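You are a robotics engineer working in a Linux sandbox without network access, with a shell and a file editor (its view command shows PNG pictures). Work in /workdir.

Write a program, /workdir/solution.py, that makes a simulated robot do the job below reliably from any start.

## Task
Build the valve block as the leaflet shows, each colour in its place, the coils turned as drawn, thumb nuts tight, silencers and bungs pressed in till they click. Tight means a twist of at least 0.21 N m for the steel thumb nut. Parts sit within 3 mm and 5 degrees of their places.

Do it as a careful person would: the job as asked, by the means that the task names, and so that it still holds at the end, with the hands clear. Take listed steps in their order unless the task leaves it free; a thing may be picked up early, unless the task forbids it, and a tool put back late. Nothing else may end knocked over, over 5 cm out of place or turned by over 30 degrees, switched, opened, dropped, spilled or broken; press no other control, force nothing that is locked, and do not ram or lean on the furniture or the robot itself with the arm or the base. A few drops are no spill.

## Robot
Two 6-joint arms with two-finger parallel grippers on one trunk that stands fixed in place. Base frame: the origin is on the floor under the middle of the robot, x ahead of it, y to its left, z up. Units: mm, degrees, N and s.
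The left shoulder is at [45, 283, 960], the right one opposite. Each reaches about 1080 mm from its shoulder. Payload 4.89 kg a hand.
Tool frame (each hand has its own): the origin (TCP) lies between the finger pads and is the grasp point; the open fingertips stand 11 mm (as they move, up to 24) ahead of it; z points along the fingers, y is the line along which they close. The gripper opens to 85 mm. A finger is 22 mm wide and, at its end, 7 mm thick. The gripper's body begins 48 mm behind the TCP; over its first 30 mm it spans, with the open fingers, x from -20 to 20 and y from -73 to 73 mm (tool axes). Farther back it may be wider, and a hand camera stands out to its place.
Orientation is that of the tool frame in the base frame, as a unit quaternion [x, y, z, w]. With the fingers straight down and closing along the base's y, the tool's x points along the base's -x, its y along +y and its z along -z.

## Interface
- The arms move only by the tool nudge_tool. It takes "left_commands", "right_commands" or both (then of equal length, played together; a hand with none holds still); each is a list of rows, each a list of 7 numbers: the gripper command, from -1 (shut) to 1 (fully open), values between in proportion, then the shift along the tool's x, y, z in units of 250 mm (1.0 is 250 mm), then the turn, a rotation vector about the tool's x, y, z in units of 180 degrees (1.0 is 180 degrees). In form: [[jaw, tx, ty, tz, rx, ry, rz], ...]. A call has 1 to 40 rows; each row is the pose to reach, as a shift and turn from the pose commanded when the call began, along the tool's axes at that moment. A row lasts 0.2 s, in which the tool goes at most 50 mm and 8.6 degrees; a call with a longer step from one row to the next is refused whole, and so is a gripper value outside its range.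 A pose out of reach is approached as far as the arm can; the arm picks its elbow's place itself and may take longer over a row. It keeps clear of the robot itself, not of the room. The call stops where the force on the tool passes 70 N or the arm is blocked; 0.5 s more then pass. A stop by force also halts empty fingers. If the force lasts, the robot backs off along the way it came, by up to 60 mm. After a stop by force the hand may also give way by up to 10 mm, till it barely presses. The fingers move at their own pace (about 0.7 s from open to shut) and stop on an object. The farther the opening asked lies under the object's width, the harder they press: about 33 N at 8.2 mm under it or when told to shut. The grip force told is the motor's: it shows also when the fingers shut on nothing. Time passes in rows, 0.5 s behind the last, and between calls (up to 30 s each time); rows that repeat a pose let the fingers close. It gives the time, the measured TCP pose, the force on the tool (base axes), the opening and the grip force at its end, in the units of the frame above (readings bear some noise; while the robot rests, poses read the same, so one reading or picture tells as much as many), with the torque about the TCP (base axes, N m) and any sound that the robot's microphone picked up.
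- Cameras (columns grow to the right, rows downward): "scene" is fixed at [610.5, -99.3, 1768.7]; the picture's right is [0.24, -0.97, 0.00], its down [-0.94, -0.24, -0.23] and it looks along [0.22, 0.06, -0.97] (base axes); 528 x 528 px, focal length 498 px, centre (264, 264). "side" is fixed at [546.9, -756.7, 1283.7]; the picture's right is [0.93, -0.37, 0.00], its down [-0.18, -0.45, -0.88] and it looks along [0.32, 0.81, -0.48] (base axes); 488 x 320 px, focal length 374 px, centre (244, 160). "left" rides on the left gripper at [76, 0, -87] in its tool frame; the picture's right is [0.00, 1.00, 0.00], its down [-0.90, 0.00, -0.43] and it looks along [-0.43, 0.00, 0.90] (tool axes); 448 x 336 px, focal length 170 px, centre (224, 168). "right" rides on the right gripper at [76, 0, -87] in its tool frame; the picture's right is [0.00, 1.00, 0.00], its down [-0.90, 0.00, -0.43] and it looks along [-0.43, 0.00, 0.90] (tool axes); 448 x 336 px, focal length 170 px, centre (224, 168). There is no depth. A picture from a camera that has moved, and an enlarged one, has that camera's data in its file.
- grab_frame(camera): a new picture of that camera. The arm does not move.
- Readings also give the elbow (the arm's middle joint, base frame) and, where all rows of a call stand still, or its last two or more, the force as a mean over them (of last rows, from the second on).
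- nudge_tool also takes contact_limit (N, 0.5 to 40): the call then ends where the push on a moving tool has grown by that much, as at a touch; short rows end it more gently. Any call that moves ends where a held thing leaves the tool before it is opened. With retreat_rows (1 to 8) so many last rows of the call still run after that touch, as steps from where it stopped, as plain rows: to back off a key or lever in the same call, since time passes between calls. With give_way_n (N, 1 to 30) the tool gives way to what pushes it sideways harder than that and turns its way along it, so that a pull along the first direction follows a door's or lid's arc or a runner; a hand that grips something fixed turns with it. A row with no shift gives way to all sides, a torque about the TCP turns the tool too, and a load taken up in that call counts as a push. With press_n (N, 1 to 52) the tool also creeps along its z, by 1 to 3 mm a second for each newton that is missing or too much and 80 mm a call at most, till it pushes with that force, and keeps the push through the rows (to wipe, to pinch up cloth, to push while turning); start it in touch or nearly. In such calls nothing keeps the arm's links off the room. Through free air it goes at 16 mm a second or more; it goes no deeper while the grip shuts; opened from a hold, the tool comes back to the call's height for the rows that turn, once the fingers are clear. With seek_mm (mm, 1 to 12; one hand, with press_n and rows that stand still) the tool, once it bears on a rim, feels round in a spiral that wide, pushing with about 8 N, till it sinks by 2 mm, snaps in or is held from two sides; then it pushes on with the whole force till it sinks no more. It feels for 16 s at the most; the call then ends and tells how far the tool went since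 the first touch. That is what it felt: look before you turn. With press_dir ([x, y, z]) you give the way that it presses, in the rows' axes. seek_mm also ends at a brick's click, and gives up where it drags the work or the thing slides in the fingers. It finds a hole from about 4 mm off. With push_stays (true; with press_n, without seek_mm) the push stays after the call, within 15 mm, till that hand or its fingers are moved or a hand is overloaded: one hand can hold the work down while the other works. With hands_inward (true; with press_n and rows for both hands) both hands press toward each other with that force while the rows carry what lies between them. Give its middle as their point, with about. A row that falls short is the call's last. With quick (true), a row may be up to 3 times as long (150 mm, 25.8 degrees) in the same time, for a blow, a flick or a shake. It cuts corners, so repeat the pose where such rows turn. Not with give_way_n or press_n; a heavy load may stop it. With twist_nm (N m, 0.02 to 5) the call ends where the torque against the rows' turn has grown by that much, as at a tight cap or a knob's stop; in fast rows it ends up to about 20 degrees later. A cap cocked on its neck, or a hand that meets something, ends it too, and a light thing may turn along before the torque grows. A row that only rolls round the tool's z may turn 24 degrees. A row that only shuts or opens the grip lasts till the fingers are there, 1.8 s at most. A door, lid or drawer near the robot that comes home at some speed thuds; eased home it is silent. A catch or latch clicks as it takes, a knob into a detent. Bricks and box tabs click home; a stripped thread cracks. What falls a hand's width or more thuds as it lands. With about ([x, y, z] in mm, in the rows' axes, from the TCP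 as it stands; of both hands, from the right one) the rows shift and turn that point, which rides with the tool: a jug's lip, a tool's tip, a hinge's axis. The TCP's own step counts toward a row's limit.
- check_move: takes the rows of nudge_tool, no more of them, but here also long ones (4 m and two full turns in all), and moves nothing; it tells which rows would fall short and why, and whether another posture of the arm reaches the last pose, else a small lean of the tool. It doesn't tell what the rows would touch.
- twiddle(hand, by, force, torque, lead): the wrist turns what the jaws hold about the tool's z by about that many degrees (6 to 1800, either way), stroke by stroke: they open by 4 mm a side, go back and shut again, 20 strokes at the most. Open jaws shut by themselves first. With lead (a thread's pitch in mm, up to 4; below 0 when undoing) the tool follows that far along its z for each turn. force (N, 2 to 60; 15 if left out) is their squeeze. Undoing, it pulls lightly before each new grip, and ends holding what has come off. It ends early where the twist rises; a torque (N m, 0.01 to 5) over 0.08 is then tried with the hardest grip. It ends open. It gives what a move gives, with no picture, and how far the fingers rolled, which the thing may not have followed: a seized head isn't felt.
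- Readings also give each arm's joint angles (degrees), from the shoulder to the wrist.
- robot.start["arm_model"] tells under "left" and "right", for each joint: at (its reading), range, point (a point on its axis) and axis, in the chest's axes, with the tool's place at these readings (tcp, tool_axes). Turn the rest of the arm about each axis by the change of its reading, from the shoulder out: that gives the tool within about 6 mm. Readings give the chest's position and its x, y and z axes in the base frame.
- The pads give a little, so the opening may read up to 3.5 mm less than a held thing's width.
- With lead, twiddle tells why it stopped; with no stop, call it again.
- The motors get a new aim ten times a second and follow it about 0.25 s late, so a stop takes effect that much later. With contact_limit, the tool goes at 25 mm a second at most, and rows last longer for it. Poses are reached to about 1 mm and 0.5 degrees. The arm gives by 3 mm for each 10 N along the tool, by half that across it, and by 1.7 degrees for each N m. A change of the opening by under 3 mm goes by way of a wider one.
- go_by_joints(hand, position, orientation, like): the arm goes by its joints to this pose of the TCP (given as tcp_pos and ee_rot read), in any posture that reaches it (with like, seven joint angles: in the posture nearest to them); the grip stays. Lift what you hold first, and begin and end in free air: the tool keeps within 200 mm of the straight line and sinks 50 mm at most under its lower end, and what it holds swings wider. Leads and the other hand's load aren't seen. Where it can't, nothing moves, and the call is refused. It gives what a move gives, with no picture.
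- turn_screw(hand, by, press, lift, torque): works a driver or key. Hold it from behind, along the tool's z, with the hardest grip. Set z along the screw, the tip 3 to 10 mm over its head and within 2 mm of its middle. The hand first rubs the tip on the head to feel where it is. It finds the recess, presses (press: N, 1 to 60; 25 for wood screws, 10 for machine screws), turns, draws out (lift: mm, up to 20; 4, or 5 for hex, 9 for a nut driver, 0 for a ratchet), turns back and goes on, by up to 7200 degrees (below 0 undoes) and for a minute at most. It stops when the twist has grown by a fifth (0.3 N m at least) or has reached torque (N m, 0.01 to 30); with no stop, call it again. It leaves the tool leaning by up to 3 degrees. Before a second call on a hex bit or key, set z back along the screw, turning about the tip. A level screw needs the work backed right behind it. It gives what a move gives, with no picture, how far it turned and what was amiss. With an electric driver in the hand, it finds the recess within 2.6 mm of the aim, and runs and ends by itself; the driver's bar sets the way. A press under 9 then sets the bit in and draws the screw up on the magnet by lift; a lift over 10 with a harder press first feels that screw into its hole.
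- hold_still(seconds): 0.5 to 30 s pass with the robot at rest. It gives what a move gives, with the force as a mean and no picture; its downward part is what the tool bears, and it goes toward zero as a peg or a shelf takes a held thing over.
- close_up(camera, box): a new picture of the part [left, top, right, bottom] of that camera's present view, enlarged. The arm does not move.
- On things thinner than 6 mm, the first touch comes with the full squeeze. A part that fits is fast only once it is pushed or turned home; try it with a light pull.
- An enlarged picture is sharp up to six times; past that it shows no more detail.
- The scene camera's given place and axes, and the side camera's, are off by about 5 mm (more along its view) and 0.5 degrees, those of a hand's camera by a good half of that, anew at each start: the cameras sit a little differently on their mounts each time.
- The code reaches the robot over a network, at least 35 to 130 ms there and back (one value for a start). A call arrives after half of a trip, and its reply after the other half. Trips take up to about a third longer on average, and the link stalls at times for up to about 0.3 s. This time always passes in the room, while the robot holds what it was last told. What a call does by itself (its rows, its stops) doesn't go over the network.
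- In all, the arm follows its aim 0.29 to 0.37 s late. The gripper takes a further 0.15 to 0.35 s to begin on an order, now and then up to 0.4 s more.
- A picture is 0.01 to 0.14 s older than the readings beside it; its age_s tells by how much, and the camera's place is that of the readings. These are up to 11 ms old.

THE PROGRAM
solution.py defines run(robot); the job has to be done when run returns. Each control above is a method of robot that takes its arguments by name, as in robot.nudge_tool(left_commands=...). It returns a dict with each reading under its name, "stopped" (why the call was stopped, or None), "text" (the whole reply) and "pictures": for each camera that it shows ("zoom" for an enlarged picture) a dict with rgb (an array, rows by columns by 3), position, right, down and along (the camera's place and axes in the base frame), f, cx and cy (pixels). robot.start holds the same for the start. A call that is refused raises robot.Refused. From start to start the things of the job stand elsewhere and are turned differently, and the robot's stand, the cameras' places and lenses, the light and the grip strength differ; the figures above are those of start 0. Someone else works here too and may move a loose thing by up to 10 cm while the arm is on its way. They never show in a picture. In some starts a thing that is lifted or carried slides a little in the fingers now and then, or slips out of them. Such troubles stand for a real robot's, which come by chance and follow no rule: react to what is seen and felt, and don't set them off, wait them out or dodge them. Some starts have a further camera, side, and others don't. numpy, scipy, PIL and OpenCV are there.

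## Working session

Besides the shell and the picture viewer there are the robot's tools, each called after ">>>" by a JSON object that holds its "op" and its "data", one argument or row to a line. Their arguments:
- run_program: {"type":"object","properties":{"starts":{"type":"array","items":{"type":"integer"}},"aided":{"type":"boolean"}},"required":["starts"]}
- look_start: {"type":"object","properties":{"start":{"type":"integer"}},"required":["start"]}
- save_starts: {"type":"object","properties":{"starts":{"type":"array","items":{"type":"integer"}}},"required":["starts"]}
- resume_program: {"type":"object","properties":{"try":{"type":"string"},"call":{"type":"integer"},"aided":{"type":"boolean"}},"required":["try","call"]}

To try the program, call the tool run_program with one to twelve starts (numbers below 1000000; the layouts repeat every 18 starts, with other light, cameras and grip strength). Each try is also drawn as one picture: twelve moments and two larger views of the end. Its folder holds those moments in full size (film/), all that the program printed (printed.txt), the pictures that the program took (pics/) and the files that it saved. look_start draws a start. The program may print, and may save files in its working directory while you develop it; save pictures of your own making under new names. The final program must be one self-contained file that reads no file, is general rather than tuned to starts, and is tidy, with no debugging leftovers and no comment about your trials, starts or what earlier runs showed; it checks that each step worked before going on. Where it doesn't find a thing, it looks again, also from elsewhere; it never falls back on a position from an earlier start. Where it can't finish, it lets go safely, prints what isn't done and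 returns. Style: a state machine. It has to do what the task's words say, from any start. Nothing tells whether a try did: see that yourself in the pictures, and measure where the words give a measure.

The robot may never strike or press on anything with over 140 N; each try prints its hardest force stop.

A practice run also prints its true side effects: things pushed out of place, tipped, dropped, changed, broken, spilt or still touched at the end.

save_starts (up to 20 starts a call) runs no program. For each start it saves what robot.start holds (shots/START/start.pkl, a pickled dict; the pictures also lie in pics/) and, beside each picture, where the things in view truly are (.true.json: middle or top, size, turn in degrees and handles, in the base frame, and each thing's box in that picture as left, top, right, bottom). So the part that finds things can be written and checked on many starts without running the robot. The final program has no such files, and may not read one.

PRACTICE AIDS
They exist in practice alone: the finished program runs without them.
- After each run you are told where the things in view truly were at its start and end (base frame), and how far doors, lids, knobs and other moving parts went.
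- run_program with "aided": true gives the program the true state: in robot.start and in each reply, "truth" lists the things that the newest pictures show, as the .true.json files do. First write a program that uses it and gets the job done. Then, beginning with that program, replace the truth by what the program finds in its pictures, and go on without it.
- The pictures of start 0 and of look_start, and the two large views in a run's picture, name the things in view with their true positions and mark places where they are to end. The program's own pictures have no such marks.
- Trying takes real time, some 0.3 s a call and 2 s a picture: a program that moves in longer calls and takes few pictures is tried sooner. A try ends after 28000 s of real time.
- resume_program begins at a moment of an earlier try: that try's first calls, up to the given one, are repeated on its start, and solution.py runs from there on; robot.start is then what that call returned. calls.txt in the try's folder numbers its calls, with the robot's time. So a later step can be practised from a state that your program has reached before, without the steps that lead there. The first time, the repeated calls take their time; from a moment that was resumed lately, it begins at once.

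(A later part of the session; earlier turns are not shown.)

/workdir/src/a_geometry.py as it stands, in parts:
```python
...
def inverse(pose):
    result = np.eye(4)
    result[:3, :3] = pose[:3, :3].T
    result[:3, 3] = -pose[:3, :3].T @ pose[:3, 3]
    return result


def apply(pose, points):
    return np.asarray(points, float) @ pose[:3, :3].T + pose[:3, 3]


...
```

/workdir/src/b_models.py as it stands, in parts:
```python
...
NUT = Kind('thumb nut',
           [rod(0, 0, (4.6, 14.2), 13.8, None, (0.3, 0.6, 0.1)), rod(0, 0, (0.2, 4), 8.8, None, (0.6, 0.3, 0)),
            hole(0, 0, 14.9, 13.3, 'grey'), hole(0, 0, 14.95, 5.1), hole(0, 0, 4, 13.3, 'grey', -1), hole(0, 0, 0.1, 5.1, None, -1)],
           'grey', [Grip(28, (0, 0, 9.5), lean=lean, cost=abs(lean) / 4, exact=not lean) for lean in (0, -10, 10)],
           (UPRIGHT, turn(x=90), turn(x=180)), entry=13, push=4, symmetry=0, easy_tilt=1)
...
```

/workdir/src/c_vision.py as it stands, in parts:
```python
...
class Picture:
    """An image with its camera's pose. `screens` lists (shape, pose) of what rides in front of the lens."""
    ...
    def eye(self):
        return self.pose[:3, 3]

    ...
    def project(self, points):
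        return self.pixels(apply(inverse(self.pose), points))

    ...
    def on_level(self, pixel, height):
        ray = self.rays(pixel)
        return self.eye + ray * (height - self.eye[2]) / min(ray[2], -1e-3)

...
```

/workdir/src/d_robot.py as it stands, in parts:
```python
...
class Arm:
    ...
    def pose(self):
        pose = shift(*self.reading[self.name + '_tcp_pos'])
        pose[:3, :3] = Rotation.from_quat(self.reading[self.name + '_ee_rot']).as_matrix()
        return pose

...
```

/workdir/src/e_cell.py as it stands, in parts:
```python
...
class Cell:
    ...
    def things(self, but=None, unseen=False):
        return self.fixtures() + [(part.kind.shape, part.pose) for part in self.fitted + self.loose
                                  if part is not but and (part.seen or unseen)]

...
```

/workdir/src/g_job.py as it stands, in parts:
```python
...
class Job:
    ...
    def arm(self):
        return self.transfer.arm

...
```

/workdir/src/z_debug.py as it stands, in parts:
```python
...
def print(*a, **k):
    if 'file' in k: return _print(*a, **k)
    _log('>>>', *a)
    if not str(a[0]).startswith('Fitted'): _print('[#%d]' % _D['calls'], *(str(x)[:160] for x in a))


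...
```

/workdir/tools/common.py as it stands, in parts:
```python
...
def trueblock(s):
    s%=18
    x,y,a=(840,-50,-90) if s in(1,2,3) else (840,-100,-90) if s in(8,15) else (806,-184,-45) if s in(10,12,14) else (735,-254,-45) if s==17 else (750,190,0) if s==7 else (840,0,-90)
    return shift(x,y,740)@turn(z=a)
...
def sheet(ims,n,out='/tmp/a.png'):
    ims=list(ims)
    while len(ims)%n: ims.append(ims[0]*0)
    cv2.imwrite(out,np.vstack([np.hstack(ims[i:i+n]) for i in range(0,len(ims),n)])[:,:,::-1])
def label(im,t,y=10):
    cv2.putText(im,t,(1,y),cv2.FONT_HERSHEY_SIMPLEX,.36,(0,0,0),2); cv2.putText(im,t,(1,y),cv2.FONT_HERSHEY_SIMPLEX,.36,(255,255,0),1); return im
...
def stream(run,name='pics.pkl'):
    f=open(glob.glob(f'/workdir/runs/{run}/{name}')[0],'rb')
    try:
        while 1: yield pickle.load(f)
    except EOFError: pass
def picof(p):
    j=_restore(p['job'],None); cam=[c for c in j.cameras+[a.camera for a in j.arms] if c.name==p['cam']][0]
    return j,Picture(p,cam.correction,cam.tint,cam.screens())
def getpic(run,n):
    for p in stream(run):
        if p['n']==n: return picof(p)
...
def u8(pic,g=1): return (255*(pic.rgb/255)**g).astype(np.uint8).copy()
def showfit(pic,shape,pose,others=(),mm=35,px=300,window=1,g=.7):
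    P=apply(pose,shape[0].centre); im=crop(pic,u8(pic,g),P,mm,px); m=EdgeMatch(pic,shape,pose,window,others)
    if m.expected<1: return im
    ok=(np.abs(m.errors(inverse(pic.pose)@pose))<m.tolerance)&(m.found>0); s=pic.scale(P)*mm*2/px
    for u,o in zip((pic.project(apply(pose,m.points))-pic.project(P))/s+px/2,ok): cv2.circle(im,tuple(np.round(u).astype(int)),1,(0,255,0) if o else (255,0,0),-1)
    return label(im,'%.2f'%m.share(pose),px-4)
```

View /tmp/a.png

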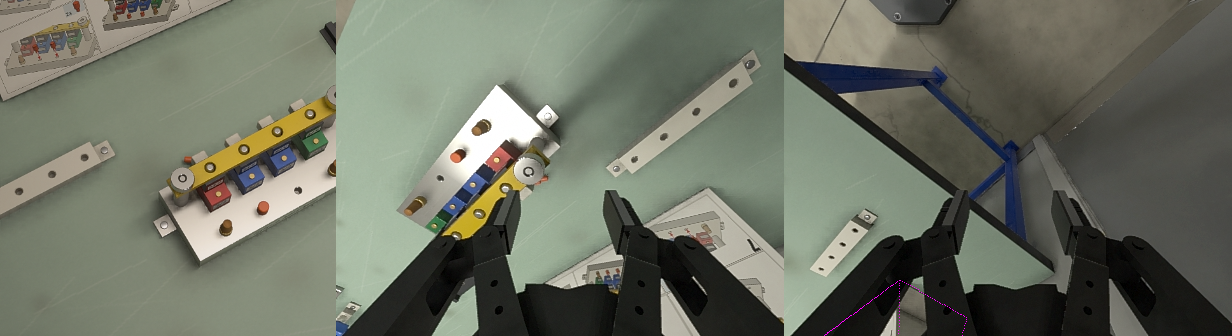

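```bash
cd /workdir; ls shots | tr '\n' ' '; ls shots/0/pics; cat > /tmp/v.py <<'E'
exec(open('/workdir/tools/common.py').read())
ims=[]
for s in range(18):
    st=pickle.load(open(f'shots/{s}/start.pkl','rb'))
    ims.append(label(cv2.resize(np.asarray(st['pictures']['scene']['rgb'],np.uint8),(260,260),interpolation=cv2.INTER_AREA),str(s)))
sheet(ims,6)
j,pic=getpic('012_start32',602)
for px,h in (((1025-784,140),0),((1150-784,28),0),((1053-784,270),740),((0,68),740),((985-784,335),740)):
    p=pic.on_level(px,h); print(p,apply(inverse(j.cell.block),p))
print(apply(inverse(j.cell.block),[828.2, 381.4, 889.0]))
E
python /tmp/v.py
```

```text
0 1 10 11 12 13 14 15 16 17 2 3 4 5 6 7 8 9 000_left.json
000_left.png
000_left.true.json
000_right.json
000_right.png
000_right.true.json
000_scene.json
000_scene.png
000_scene.true.json
000_side.json
000_side.png
000_side.true.json
[737.59 484.03   0.  ] [-521.1   423.85 -739.87]
[235.18 998.85   0.  ] [-1240.38   433.19  -739.87]
[781.95 473.99 740.  ] [-482.62  448.08    0.13]
[417.61 106.52 740.  ] [-480.81  -69.38    0.13]
[1036.89  324.48  740.  ] [-196.57  522.41    0.13]
[-384.47  415.24  149.13]
```

View /tmp/a.png

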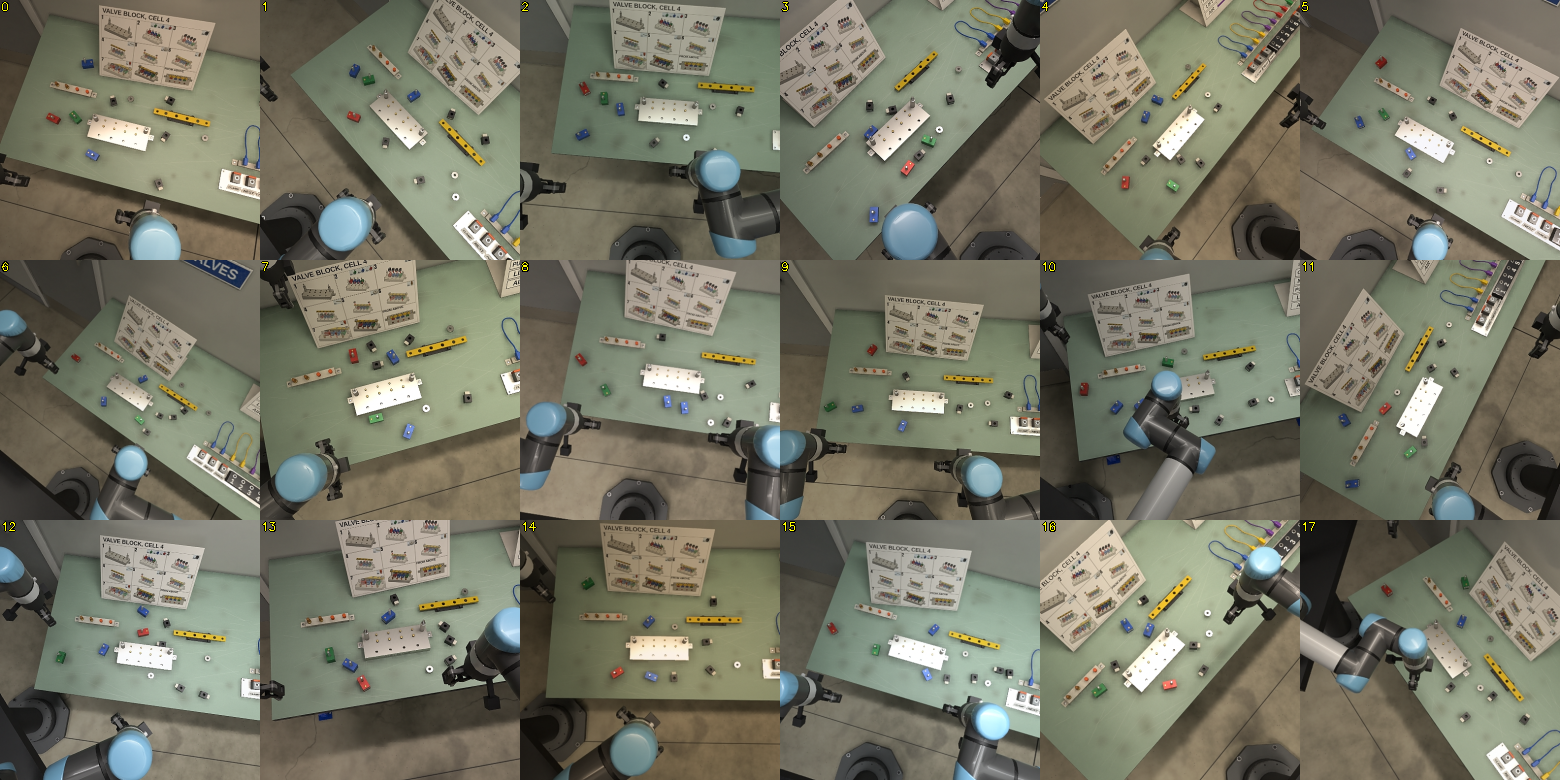

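```bash
cd /workdir; grep -B2 -H "left the tool" runs/*/log.txt | grep -v ">>>" | grep -v "^--" | sed -e 's/runs.//; s/.log.txt.//; s/  */ /g; s/F \[[^]]*\]//' | cut -c1-150 | head -70; ls -d runs/* | wc -l
```

```text
010_start12 #57 nudge r 1 t105 [850.2, -106.7, 764.5]  w 50.2 
010_start12== CARRY #57 t105 real 127
010_start12 #58 nudge r 8 t107 [850.3, -108.8, 876.5]  w 0.0 ['stopped in row 8 (right hand): the held thing left the tool; the commanded pose is now 
011_start12 #258 go_by r 0 t470 [549.6, -117.5, 900.8]  w 43.2 
011_start12== PUT_DOWN #258 t470 real 668
011_start12 #259 nudge r 6 t472 [548.5, -118.5, 800.0]  w 0.1 ['heard: thud', 'stopped in row 6 (right hand): the held thing left the tool; the comman
011_start12== CARRY #407 t901 real 1233
011_start12 #408 nudge r 8 t903 [1003.7, -384.7, 896.7]  w 0.2 
011_start12 #409 nudge r 11 t904 [1003.0, -384.7, 894.1]  w 0.2 ['stopped in row 1 (right hand): the held thing left the tool; the commanded pose is n
012_start30== CARRY #215 t353 real 571
012_start30 #216 nudge r 8 t355 [888.0, -501.6, 898.5]  w 41.8 
012_start30 #217 nudge r 15 t357 [875.9, -367.7, 898.0]  w 0.3 ['heard: thud', 'stopped in row 8 (right hand): the held thing left the tool; the comma
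012_start30 gripped [ 0.3 0.5 0. -0. 0. 0.6] share 0.95
012_start30== CARRY #230 t384 real 612
012_start30 #231 nudge r 8 t387 [886.3, -454.9, 897.8]  w 0.0 ['stopped in row 8 (right hand): the held thing left the tool; the commanded pose is now
012_start32== CARRY #152 t269 real 439
012_start32 #153 nudge r 7 t271 [561.2, 51.2, 894.5]  w 50.0 
012_start32 #154 nudge r 13 t274 [724.1, -68.7, 897.1]  w 0.0 ['heard: thud', 'stopped in row 9 (right hand): the held thing left the tool; the comman
012_start32== CARRY #478 t1173 real 1705
012_start32 #479 nudge r 8 t1176 [757.9, 25.2, 906.2]  w 14.0 
012_start32 #480 nudge r 18 t1178 [779.6, -80.7, 906.1]  w 0.0 ['heard: thud', 'stopped in row 9 (right hand): the held thing left the tool; the comma
012_start47== CARRY #375 t816 real 1182
012_start47 #376 nudge r 8 t819 [700.6, -123.1, 895.7]  w 18.4 
012_start47 #377 nudge r 4 t820 [724.8, -117.7, 895.5]  w 0.1 ['stopped in row 3 (right hand): the held thing left the tool; the commanded pose is now
29
```

```bash
cd /workdir; cat > tools/lg.sh <<'E'
#!/bin/bash
# lg.sh run from to
grep -v -E '^(Traceback|  File|    try: show|  *~~~|TypeError: <lambda|$)' /workdir/runs/$1/log.txt | awk -v a=$2 -v b=$3 '{ if (match($0,/#[0-9]+/)) n=substr($0,RSTART+1,RLENGTH-1)+0; if (n>=a && n<=b) print }' | grep -v go_by | sed -e 's/the force on the tool changed by as much as was asked.*/TOUCH/' -e "s/{'contact_limit': 4.5}/CL/" -e 's/  */ /g' -e 's/, /,/g' | cut -c1-${4:-190}
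E
tools/lg.sh 012_start47 372 402 150
```

```text
 #372 nudge r 3 t810 [700.0,-123.2,839.8] F [0.5,-1.0,-0.2] w 36.7 
 #373 nudge r 20 t815 [699.1,-122.6,766.3] F [0.1,-0.6,0.8] w 36.7 CL 
 #374 nudge r 1 t816 [699.1,-122.6,766.4] F [-1.0,-0.3,1.0] w 27.3 
 #375 pic right
 truth [699.0,-124.0,748.0] -31.0 0 [740.0,755.0]
 gripped [-0.1 0.5 -0. 0. 0. 0. ] share 0.92
== CARRY #375 t816 real 1182
 #376 nudge r 8 t819 [700.6,-123.1,895.7] F [-0.3,0.2,-0.1] w 18.4 
 #377 nudge r 4 t820 [724.8,-117.7,895.5] F [1.0,-0.3,0.0] w 0.1 ['stopped in row 3 (right hand): the held thing left the tool; the commanded pose is 
>>> CARRY: the right arm stopped short: stopped in row 3 (right hand): the held thing left the tool; the commanded pose is now the measured one
== RECOVER #377 t820 real 1186
 #378 hold_ r 0 t822 [723.7,-119.1,894.2] F [-0.7,-0.3,-0.3] w 0.1 
 #379 nudge r 1 t823 [723.7,-119.1,894.2] F [-0.8,0.7,0.7] w 36.8 
== SURVEY #379 t823 real 1188
 #380 nudge r 17 t827 [328.2,-330.9,1060.6] F [-0.5,0.1,-0.5] w 36.8 
 #382 pic scene
== CHOOSE #382 t828 real 1193
== APPROACH #382 t828 real 1193 thumb nut right w28 tilt 0/0 cost 1.8 [ 714.9 -122.1 739.7] [ 839. -105.2 833.8] [-0. 0. 26.3]
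 #383 nudge r 17 t833 [715.3,-123.2,890.0] F [0.4,0.2,0.4] w 36.8 
 #385 nudge r 4 t835 [714.9,-122.2,843.8] F [0.4,0.2,-0.6] w 36.8 
 #386 pic right
 truth [716.0,-123.0,747.0] -171.0 180 [740.0,755.0]
== CHOOSE #386 t835 real 1201
>>> CHOOSE: no hand can get at the thumb nut
== RECOVER #386 t835 real 1202
 #387 nudge r 1 t838 [714.9,-122.2,844.0] F [-0.9,-0.2,0.2] w 36.8 
== SURVEY #387 t838 real 1204
 #388 nudge r 5 t840 [713.5,-122.3,890.3] F [0.2,0.3,0.1] w 36.8 
 #389 nudge r 17 t844 [330.3,-330.7,1060.8] F [-0.3,0.3,-0.3] w 36.8 
 #391 pic scene
== CHOOSE #391 t845 real 1210
== APPROACH #391 t845 real 1210 thumb nut right w28 tilt 0/0 cost 1.8 [ 715. -122.1 739.7] [ 839. -105.2 833.8] [-0. 0. 26.3]
 #392 nudge r 17 t850 [716.1,-121.2,888.6] F [0.0,0.2,0.5] w 36.8 
 #394 nudge r 4 t852 [715.3,-122.3,844.2] F [-0.1,-0.1,-0.1] w 36.8 
 #395 pic right
 truth [716.0,-123.0,747.0] -171.0 180 [740.0,755.0]
== CHOOSE #395 t852 real 1218
>>> CHOOSE: no hand can get at the thumb nut
== RECOVER #395 t852 real 1220
 #396 nudge r 1 t857 [715.3,-122.4,843.3] F [0.1,0.6,-0.1] w 36.8 
== SURVEY #396 t857 real 1222
 #397 nudge r 5 t858 [715.3,-122.9,890.6] F [-0.6,0.1,0.6] w 36.8 
 #398 nudge r 17 t862 [330.7,-330.4,1060.4] F [-0.3,0.2,0.3] w 36.8 
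 #400 pic scene
== CHOOSE #400 t863 real 1230
== APPROACH #400 t863 real 1230 thumb nut right w28 tilt 0/0 cost 1.8 [ 714.9 -122.1 739.7] [ 839. -105.2 833.8] [-0. 0. 26.3]
 #401 nudge r 17 t868 [715.5,-122.7,890.2] F [1.1,-0.1,-0.1] w 36.8 
```

```bash
cd /workdir; tools/lg.sh 012_start39 250 290 200 | grep -v "pic "
```

```text
 #250 nudge r 7 t474 [723.3,155.4,889.4] F [-0.3,0.8,0.5] w 51.2 
 #252 nudge r 4 t476 [724.5,154.0,842.3] F [-0.5,0.4,-0.6] w 51.2 
 truth [720.0,155.0,753.0] 84.0 0 [740.0,766.0]
== GRASP #253 t476 real 714 coil right w42 tilt 0/0 cost 0.0 [725.6 153.7 740.2] [839.5 -73.7 800.3] [-0. 6. 28.2]
 #254 nudge r 3 t478 [719.6,153.9,837.0] F [-0.6,-0.1,0.4] w 51.2 
 #255 nudge r 19 t483 [719.3,153.9,768.0] F [-0.1,0.1,0.0] w 51.2 CL 
 #256 nudge r 1 t485 [719.3,153.9,768.1] F [-0.1,-0.1,-0.3] w 41.8 
 truth [719.0,155.0,753.0] 84.0 0 [740.0,766.0]
 gripped [ 0.6 0.6 0. 0. 0. -0.2] share 0.93
== CARRY #257 t485 real 722
 #258 nudge r 7 t487 [720.7,153.1,894.4] F [-0.8,-0.1,-0.3] w 41.8 
 #259 nudge r 20 t492 [830.0,-33.3,895.9] F [-0.6,0.2,-0.3] w 41.8 
 #260 nudge r 4 t494 [845.4,-72.6,897.1] F [0.4,0.2,-0.5] w 41.8 
 truth [845.0,-75.0,882.0] -90.0 0 [868.0,895.0]
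 held [-0. -1.2 2. 0. -0. -0.2] share 0.84 off goal [ 0.1 -0.9 70.6 0. 0.2 -0.2]
== INSERT #262 t495 real 735
 #263 nudge r 3 t496 [846.2,-72.6,870.9] F [0.5,0.0,-0.5] w 41.8 
 truth [846.0,-74.0,856.0] -90.0 0 [842.0,869.0]
 held [-0.1 0. 0. -0. -0. 0.1] share 0.87 off goal [-0.7 0.1 44.6 0. 0.2 -0.1]
 #265 nudge r 13 t500 [845.9,-72.5,828.2] F [0.6,1.0,1.0] w 41.8 CL ["stopped in row 13 (right hand): TOUCH
== PRESS_HOME #265 t500 real 742
 #266 nudge r 6 t502 [845.7,-72.7,828.3] F [1.3,2.3,4.1] w 41.8 {'press_n': 5} 
 #267 nudge r 5 t504 [845.6,-72.8,828.4] F [1.5,2.2,-0.4] w 41.8 {'press_n': 1.5} 
 truth [846.0,-74.0,813.0] -90.0 0 [800.0,826.0]
 held [ 0.5 0. 0. 0. -0. 0.1] share 0.77 off goal [-0.1 -0.4 2.1 0.2 0.3 0. ]
 #269 nudge r 6 t506 [845.6,-72.6,828.2] F [1.4,3.1,7.3] w 41.8 {'press_n': 7.5} 
 #270 nudge r 5 t508 [845.7,-72.8,828.4] F [1.3,3.0,0.8] w 41.8 {'press_n': 1.5} 
 truth [846.0,-74.0,813.0] -90.0 0 [800.0,826.0]
 held [ 0.1 0.1 0. 0. 0. -0. ] share 0.80 off goal [-0. -0.3 2.1 0.2 0.3 -0. ]
== BACK_OFF #271 t508 real 755
 #272 nudge r 4 t509 [844.4,-74.1,871.2] F [0.3,-0.1,-0.4] w 41.8 
 truth [845.0,-75.0,856.0] -90.0 0 [843.0,869.0]
 held [-0.1 -0. 0. 0. 0. 0. ] share 0.91 off goal [ 1.3 -1.6 44.9 0.1 0.1 -0. ]
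== INSERT #273 t509 real 759
 #274 nudge r 3 t511 [845.5,-74.0,869.7] F [0.9,0.6,-0.5] w 41.8 
 truth [846.0,-75.0,855.0] -90.0 0 [842.0,868.0]
 held [0. 0.2 0. 0. 0. 0.1] share 0.91 off goal [ 1.2 -0.4 43.4 0.1 0.1 0.1]
 #276 nudge r 3 t512 [845.7,-73.2,869.2] F [0.1,0.1,-1.5] w 41.8 
 truth [846.0,-74.0,854.0] -90.0 0 [841.0,867.0]
 held [-0.3 0.2 0. 0. 0. 0.1] share 0.91 off goal [ 0.1 -0. 42.9 0.1 0.1 0.2]
 #278 nudge r 13 t516 [845.9,-72.7,827.9] F [0.4,0.3,0.2] w 41.8 CL ["stopped in row 13 (right hand): TOUCH
== PRESS_HOME #278 t516 real 769
 #279 nudge r 6 t518 [845.9,-72.7,827.9] F [0.3,-0.2,3.2] w 41.8 {'press_n': 5} 
 #280 nudge r 5 t520 [845.9,-72.7,828.0] F [0.0,-0.3,0.5] w 41.8 {'press_n': 1.5} 
 truth [846.0,-74.0,813.0] -90.0 0 [800.0,826.0]
 held [ 0.7 -0. 0. 0. 0. -0.4] share 0.84 off goal [ 0.3 0.1 1.7 0.1 0.1 -0.2]
 #282 nudge r 6 t522 [845.9,-72.7,827.9] F [-1.0,-0.7,7.2] w 41.8 {'press_n': 7.5} 
 #283 nudge r 5 t524 [845.9,-72.7,827.9] F [-0.4,-0.4,0.9] w 41.8 {'press_n': 1.5} 
 truth [846.0,-74.0,813.0] -90.0 0 [800.0,826.0]
 held [-0. -0.1 0. 0. 0. 0.3] share 0.81 off goal [0.3 0.1 1.6 0.1 0.1 0.1]
== BACK_OFF #284 t524 real 784
 #285 nudge r 5 t525 [845.8,-73.2,872.6] F [0.8,-0.6,-1.2] w 41.8 
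 truth [846.0,-74.0,858.0] -90.0 0 [845.0,871.0]
 held [-0.1 -0.3 0. 0. 0. -0.1] share 0.94 off goal [ 0.8 -0.4 46.3 0.1 0.1 0. ]
== INSERT #286 t525 real 788
 #287 nudge r 3 t527 [845.3,-72.9,870.6] F [-0.9,0.0,-1.1] w 41.8 
 truth [846.0,-74.0,855.0] -90.0 0 [842.0,868.0]
 held [-0.4 0.4 0. 0. 0. 0.2] share 0.86 off goal [ 0.1 -0.5 44.3 0.1 0.1 0.2]
 #289 nudge r 13 t531 [846.1,-72.6,828.2] F [0.6,0.3,0.7] w 41.8 CL ["stopped in row 13 (right hand): TOUCH
== PRESS_HOME #289 t531 real 797
 #290 nudge r 6 t533 [846.1,-72.6,828.2] F [-0.8,-0.1,5.9] w 41.8 {'press_n': 5} 
```

```bash
cd /workdir; tools/lg.sh 012_start32 312 320 200 | grep -v "pic ";tools/lg.sh 012_start32 341 356 200 | grep -v "pic "; cat > /tmp/v.py <<'E'
exec(open('/workdir/tools/common.py').read())
ims=[]
for p in stream('012_start32'):
    if p['n'] in (320,333,346,351):
        j,pic=picof(p); ims.append(showfit(pic,NUT.shape,j.arm.pose@j.held,j.cell.things(but=j.part),mm=25))
    if p['n']>351: break
sheet(ims,4)
E
python /tmp/v.py
```

```text
 truth [807.0,-184.0,830.0] -45.0 0 [826.0,834.0]
 seat [ 0.7 0.1 0. 0. 0. -0.1] 0.82
>>> Fitted: clamp bar
== CHOOSE #312 t561 real 847
== APPROACH #312 t561 real 849 thumb nut right w28 tilt 0/0 cost 1.5 [ 906.8 -181. 739.8] [ 731.9 -109.2 833.9] [-0. 0. 26.3]
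 #313 nudge r 18 t567 [907.1,-180.6,890.2] F [-0.3,0.1,-0.1] w 33.3 
 #315 nudge r 4 t570 [907.0,-181.1,844.0] F [0.2,-0.2,-0.2] w 37.2 
 truth [905.0,-181.0,747.0] 111.0 0 [740.0,755.0]
== GRASP #316 t570 real 858 thumb nut right w28 tilt 0/0 cost 0.0 [ 906.4 -181.2 739.8] [ 731.9 -109.2 833.9] [-0. 0. 26.3]
 #317 nudge r 3 t572 [906.8,-181.0,839.0] F [0.5,0.6,0.4] w 37.2 
 #318 nudge r 20 t576 [906.1,-181.3,765.8] F [0.1,-0.3,0.3] w 37.2 CL 
 #319 nudge r 1 t578 [906.2,-181.3,765.9] F [0.1,-0.3,0.0] w 27.8 
 truth [905.0,-182.0,748.0] 111.0 1 [740.0,755.0]
 gripped NONE
>>> GRASP: the thumb nut is not seen between the fingers
== RECOVER #320 t578 real 866
 #341 nudge r 4 t624 [907.1,-182.0,844.2] F [-0.2,-0.6,0.2] w 37.7 
 truth [906.0,-183.0,747.0] 110.0 0 [740.0,755.0]
== GRASP #342 t624 real 910 thumb nut right w28 tilt 0/0 cost 0.0 [ 906.9 -182.2 739.8] [ 731.9 -109.2 833.9] [-0. 0. 26.3]
 #343 nudge r 3 t626 [907.0,-182.0,838.8] F [0.9,-0.1,-0.9] w 37.2 
 #344 nudge r 20 t631 [907.2,-182.2,766.1] F [-0.1,0.9,-0.9] w 37.2 CL 
 #345 nudge r 1 t632 [907.1,-182.2,766.2] F [-0.4,-1.0,-0.4] w 27.7 
 truth [906.0,-183.0,748.0] 110.0 1 [740.0,755.0]
 gripped NONE
== CARRY #346 t632 real 917
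 #347 nudge r 8 t635 [906.3,-182.0,893.6] F [0.5,-0.5,-1.6] w 27.7 
 #348 nudge r 8 t637 [731.4,-108.5,894.0] F [-0.1,0.3,0.4] w 27.7 
 truth [730.0,-108.0,875.0] 65.0 1 [867.0,883.0]
 held [-0.1 -0.1 0. 0. 0. -0. ] share 0.98 off goal [-0.8 0.3 33.3 -0.1 0.2 0. ]
== INSERT #350 t638 real 925
 #351 nudge r 3 t640 [732.1,-109.7,879.6] F [-0.4,-0.7,-1.4] w 27.7 
 truth [731.0,-109.0,861.0] 65.0 1 [853.0,869.0]
 held [ 0. -0.1 0. -0. 0. -0. ] share 0.98 off goal [ 0.4 -0.6 19.3 0. -0.1 0. ]
 #353 nudge r 7 t641 [732.4,-109.3,867.8] F [0.0,-0.4,0.9] w 27.1 CL ["stopped in row 5 (right hand): TOUCH
== TIGHTEN #353 t641 real 930
 #354 nudge r 6 t643 [732.3,-109.3,867.8] F [3.1,1.6,3.5] w 27.1 {'press_n': 4} 
 #355 twidd r 0 t709 [730.7,-109.3,866.3] F [0.7,-0.3,0.6] w 41.4 {'by': 1800,'torque': 0.315} ['fingers rolled: 1020.0','strokes: 7']
 #356 nudge r 2 t711 [731.6,-109.2,864.6] F [0.0,-0.1,-0.3] w 41.4 
```

View /tmp/a.png

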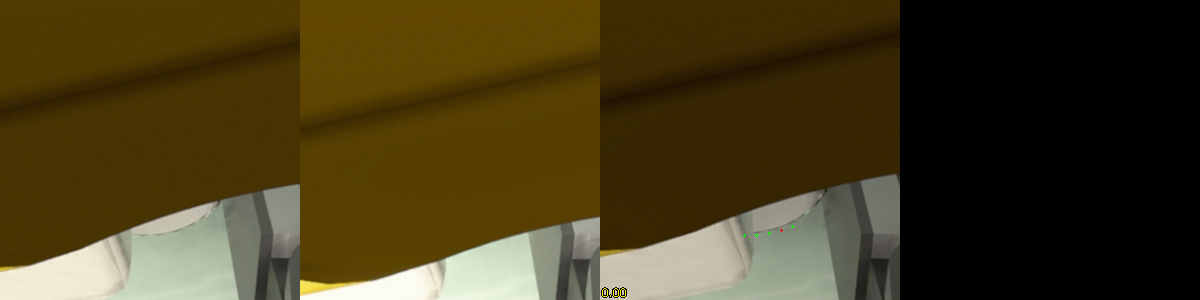

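```bash
cd /workdir; cat > /tmp/v.py <<'E'
exec(open('/workdir/tools/common.py').read())
ims=[]
for s in (4,6,7,10,11,16):
    st=pickle.load(open(f'shots/{s}/start.pkl','rb')); pic=Picture(st['pictures']['scene'],np.eye(4),np.zeros(2))
    xs,ys=np.meshgrid(np.arange(-600,1000,4),np.arange(700,-300,-4)); g=apply(trueblock(s),np.dstack([xs,ys,0*xs]))
    u=pic.project(g).astype(np.float32); im=cv2.remap(u8(pic),u[...,0],u[...,1],1)
    im[(xs%200==0)|(ys%200==0)]=(255,255,0); im[(xs==0)|(ys==0)]=(255,0,0)
    ims.append(label(im,str(s)))
sheet(ims,3)
print({t['name'] for s in range(18) for t in json.load(open(f'shots/{s}/pics/000_scene.true.json'))} if isinstance(json.load(open(f'shots/0/pics/000_scene.true.json')),list) else json.load(open(f'shots/0/pics/000_scene.true.json')).keys())
E
python /tmp/v.py; sed -n 1,200p src/a_geometry.py
```

```text
dict_keys(['time_s', 'things'])
import itertools
from contextlib import suppress
from dataclasses import dataclass
from enum import Enum, auto
from functools import cached_property, lru_cache

import cv2
import numpy as np
from scipy import ndimage
from scipy.spatial.transform import Rotation


class Setback(Exception):
    """A step did not work."""


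# ----------------------------------------------------------------------------
# Poses (4 x 4 matrices; mm and degrees)
# ----------------------------------------------------------------------------


def shift(x=0.0, y=0.0, z=0.0):
    pose = np.eye(4)
    pose[:3, 3] = x, y, z
    return pose


def turn(x=0.0, y=0.0, z=0.0):
    pose = np.eye(4)
    pose[:3, :3] = cv2.Rodrigues(np.radians(np.array([x, y, z], float)))[0]
    return pose


def twist(six):
    return shift(*six[:3]) @ turn(*six[3:])


def inverse(pose):
    result = np.eye(4)
    result[:3, :3] = pose[:3, :3].T
    result[:3, 3] = -pose[:3, :3].T @ pose[:3, 3]
    return result


def apply(pose, points):
    return np.asarray(points, float) @ pose[:3, :3].T + pose[:3, 3]


def rotation_vector(pose):
    return Rotation.from_matrix(pose[:3, :3]).as_rotvec(degrees=True)


def angle_between(a, b):
    return float(np.linalg.norm(rotation_vector(inverse(a) @ b)))


def yaw_of(pose):
    return float(np.degrees(np.arctan2(pose[1, 0], pose[0, 0])))


def tilt_of(pose):
    return float(np.degrees(np.arccos(np.clip(pose[2, 2], -1, 1))))


def wrap(angle, period=360.0):
    return (angle + period / 2) % period - period / 2


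def unit(vectors):
    return vectors / np.maximum(np.linalg.norm(vectors, axis=-1, keepdims=True), 1e-12)


def apart(a, b):
    """Level distance between two poses."""
    return float(np.linalg.norm(a[:2, 3] - b[:2, 3]))


# ----------------------------------------------------------------------------
# Shapes: every thing is a list of convex solids
# ----------------------------------------------------------------------------


class Solid:
    """The convex hull of two matching, counter-clockwise polygons.

    `rims` weighs the lower rim, the sides and the upper rim as edges to look for.
    """

    def __init__(self, lower, upper, colour=None, rims=(1.0, 1.0, 1.0)):
        lower, upper = np.asarray(lower, float), np.asarray(upper, float)
        count = len(lower)
        this = np.arange(count)
        after, before = np.roll(this, -1), np.roll(this, 1)
        self.colour = colour
        self.corners = np.vstack([lower, upper])
        self.centre = self.corners.mean(0)
        self.radius = np.linalg.norm(self.corners - self.centre, axis=1).max()
        cap = unit(np.cross(lower[1] - lower[0], lower[2] - lower[1]))
        self.normals = np.vstack([unit(np.cross(lower[after] - lower, upper - lower)), -cap, cap])
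        self.offsets = np.sum(self.normals * np.vstack([lower, lower[0], upper[0]]), axis=1)
        self.edge_from = np.vstack([lower, lower, upper])
        self.edge_to = np.vstack([lower[after], upper, upper[after]])
        self.edge_faces = np.column_stack([
            np.tile(this, 3), np.concatenate([np.full(count, count), before, np.full(count, count + 1)])])
        self.edge_sharp = np.sum(np.prod(self.normals[self.edge_faces], axis=1), axis=1) < 0.8
        self.edge_weight = np.repeat(rims, count)

    def distance(self, points):
        """A lower bound of each point's distance; negative inside."""
        return (points @ self.normals.T - self.offsets).max(axis=-1)

    def hit(self, eye, rays):
        """The multiple of each ray at which it enters the solid; inf if it misses."""
        slope = rays @ self.normals.T
        slope[np.abs(slope) < 1e-9] = 1e-9
        reach = (self.offsets - self.normals @ eye) / slope
        enter = np.where(slope < 0, reach, 0.0).max(axis=1)
        leave = np.where(slope > 0, reach, np.inf).min(axis=1)
        return np.where(enter < leave, enter, np.inf)

    def outline(self, eye, spacing):
        """Points, tangents and weights of the edges that face the eye."""
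        facing = (self.normals @ eye > self.offsets)[self.edge_faces].sum(axis=1)
        shown = np.flatnonzero(((facing == 1) | (facing == 2) & self.edge_sharp) & (self.edge_weight > 0))
        spans = self.edge_to[shown] - self.edge_from[shown]
        counts = np.maximum(1, np.linalg.norm(spans, axis=1) // spacing).astype(int)
        edge = np.repeat(np.arange(len(shown)), counts)
        share = (np.arange(len(edge)) - (np.cumsum(counts) - counts)[edge] + 0.5) / counts[edge]
        points = self.edge_from[shown][edge] + spans[edge] * share[:, None]
        return points, unit(spans)[edge], self.edge_weight[shown][edge]


def box(xs, ys, zs, colour=None, rims=(1.0, 1.0, 1.0)):
    ring = [(xs[0], ys[0]), (xs[1], ys[0]), (xs[1], ys[1]), (xs[0], ys[1])]
    return Solid(*([(x, y, z) for x, y in ring] for z in zs), colour, rims)


def rod(x, y, zs, radius, colour=None, rims=(1.0, 1.0, 1.0), top_radius=None, sides=20):
    angles = np.arange(sides) * 2 * np.pi / sides
    ring = np.column_stack([np.cos(angles), np.sin(angles), np.zeros(sides)]) / np.cos(np.pi / sides)
    return Solid(ring * radius + (x, y, zs[0]), ring * (top_radius or radius) + (x, y, zs[1]), colour, rims)


def hole(x, y, z, radius, colour=None, facing=1):
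    """A bore's mouth, drawn as a thin disc on a face that looks up (1) or down (-1)."""
    return rod(x, y, sorted((z, z + 0.02 * facing)), radius, colour, (facing < 0, 0, facing > 0))


def cast(shape, eye, rays):
    """For each ray: where it first meets the shape, and which solid that is (-1: none)."""
    depth, index = np.full(len(rays), np.inf), np.full(len(rays), -1)
    heading = unit(rays)
    for number, solid in enumerate(shape):
        toward = solid.centre - eye
        near = np.flatnonzero(toward @ toward - (heading @ toward) ** 2 < solid.radius ** 2)
        if len(near):
            reach = solid.hit(eye, rays[near])
            first = reach < depth[near]
            depth[near[first]], index[near[first]] = reach[first], number
    return depth, index


def cover(things, eye, rays):
    """For each ray, where it first meets one of the (shape, pose)."""
    depth = np.full(len(rays), np.inf)
    for shape, pose in things:
        depth = np.minimum(depth, cast(shape, apply(inverse(pose), eye), rays @ pose[:3, :3])[0])
    return depth


def corners_of(shape):
    return np.vstack([solid.corners for solid in shape])


class Obstacles:
    def __init__(self, things, level=-np.inf):
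        self.level = level
        self.solids = [(solid, inverse(pose)) for shape, pose in things for solid in shape]
        corners = [apply(pose, solid.corners) for shape, pose in things for solid in shape]
        self.lows = np.reshape([points.min(axis=0) for points in corners], (-1, 3))
        self.highs = np.reshape([points.max(axis=0) for points in corners], (-1, 3))

    def clearance(self, points, enough):
        """The least distance of the points from anything, up to `enough`."""
        least = min(enough, points[:, 2].min() - self.level)
        lows, highs = self.lows - enough, self.highs + enough
        for number in np.flatnonzero(np.all((lows < points.max(axis=0)) & (highs > points.min(axis=0)), axis=1)):
            near = points[np.all((points > lows[number]) & (points < highs[number]), axis=1)]
            solid, to_solid = self.solids[number]
            least = solid.distance(apply(to_solid, near)).min(initial=least)
        return least
```

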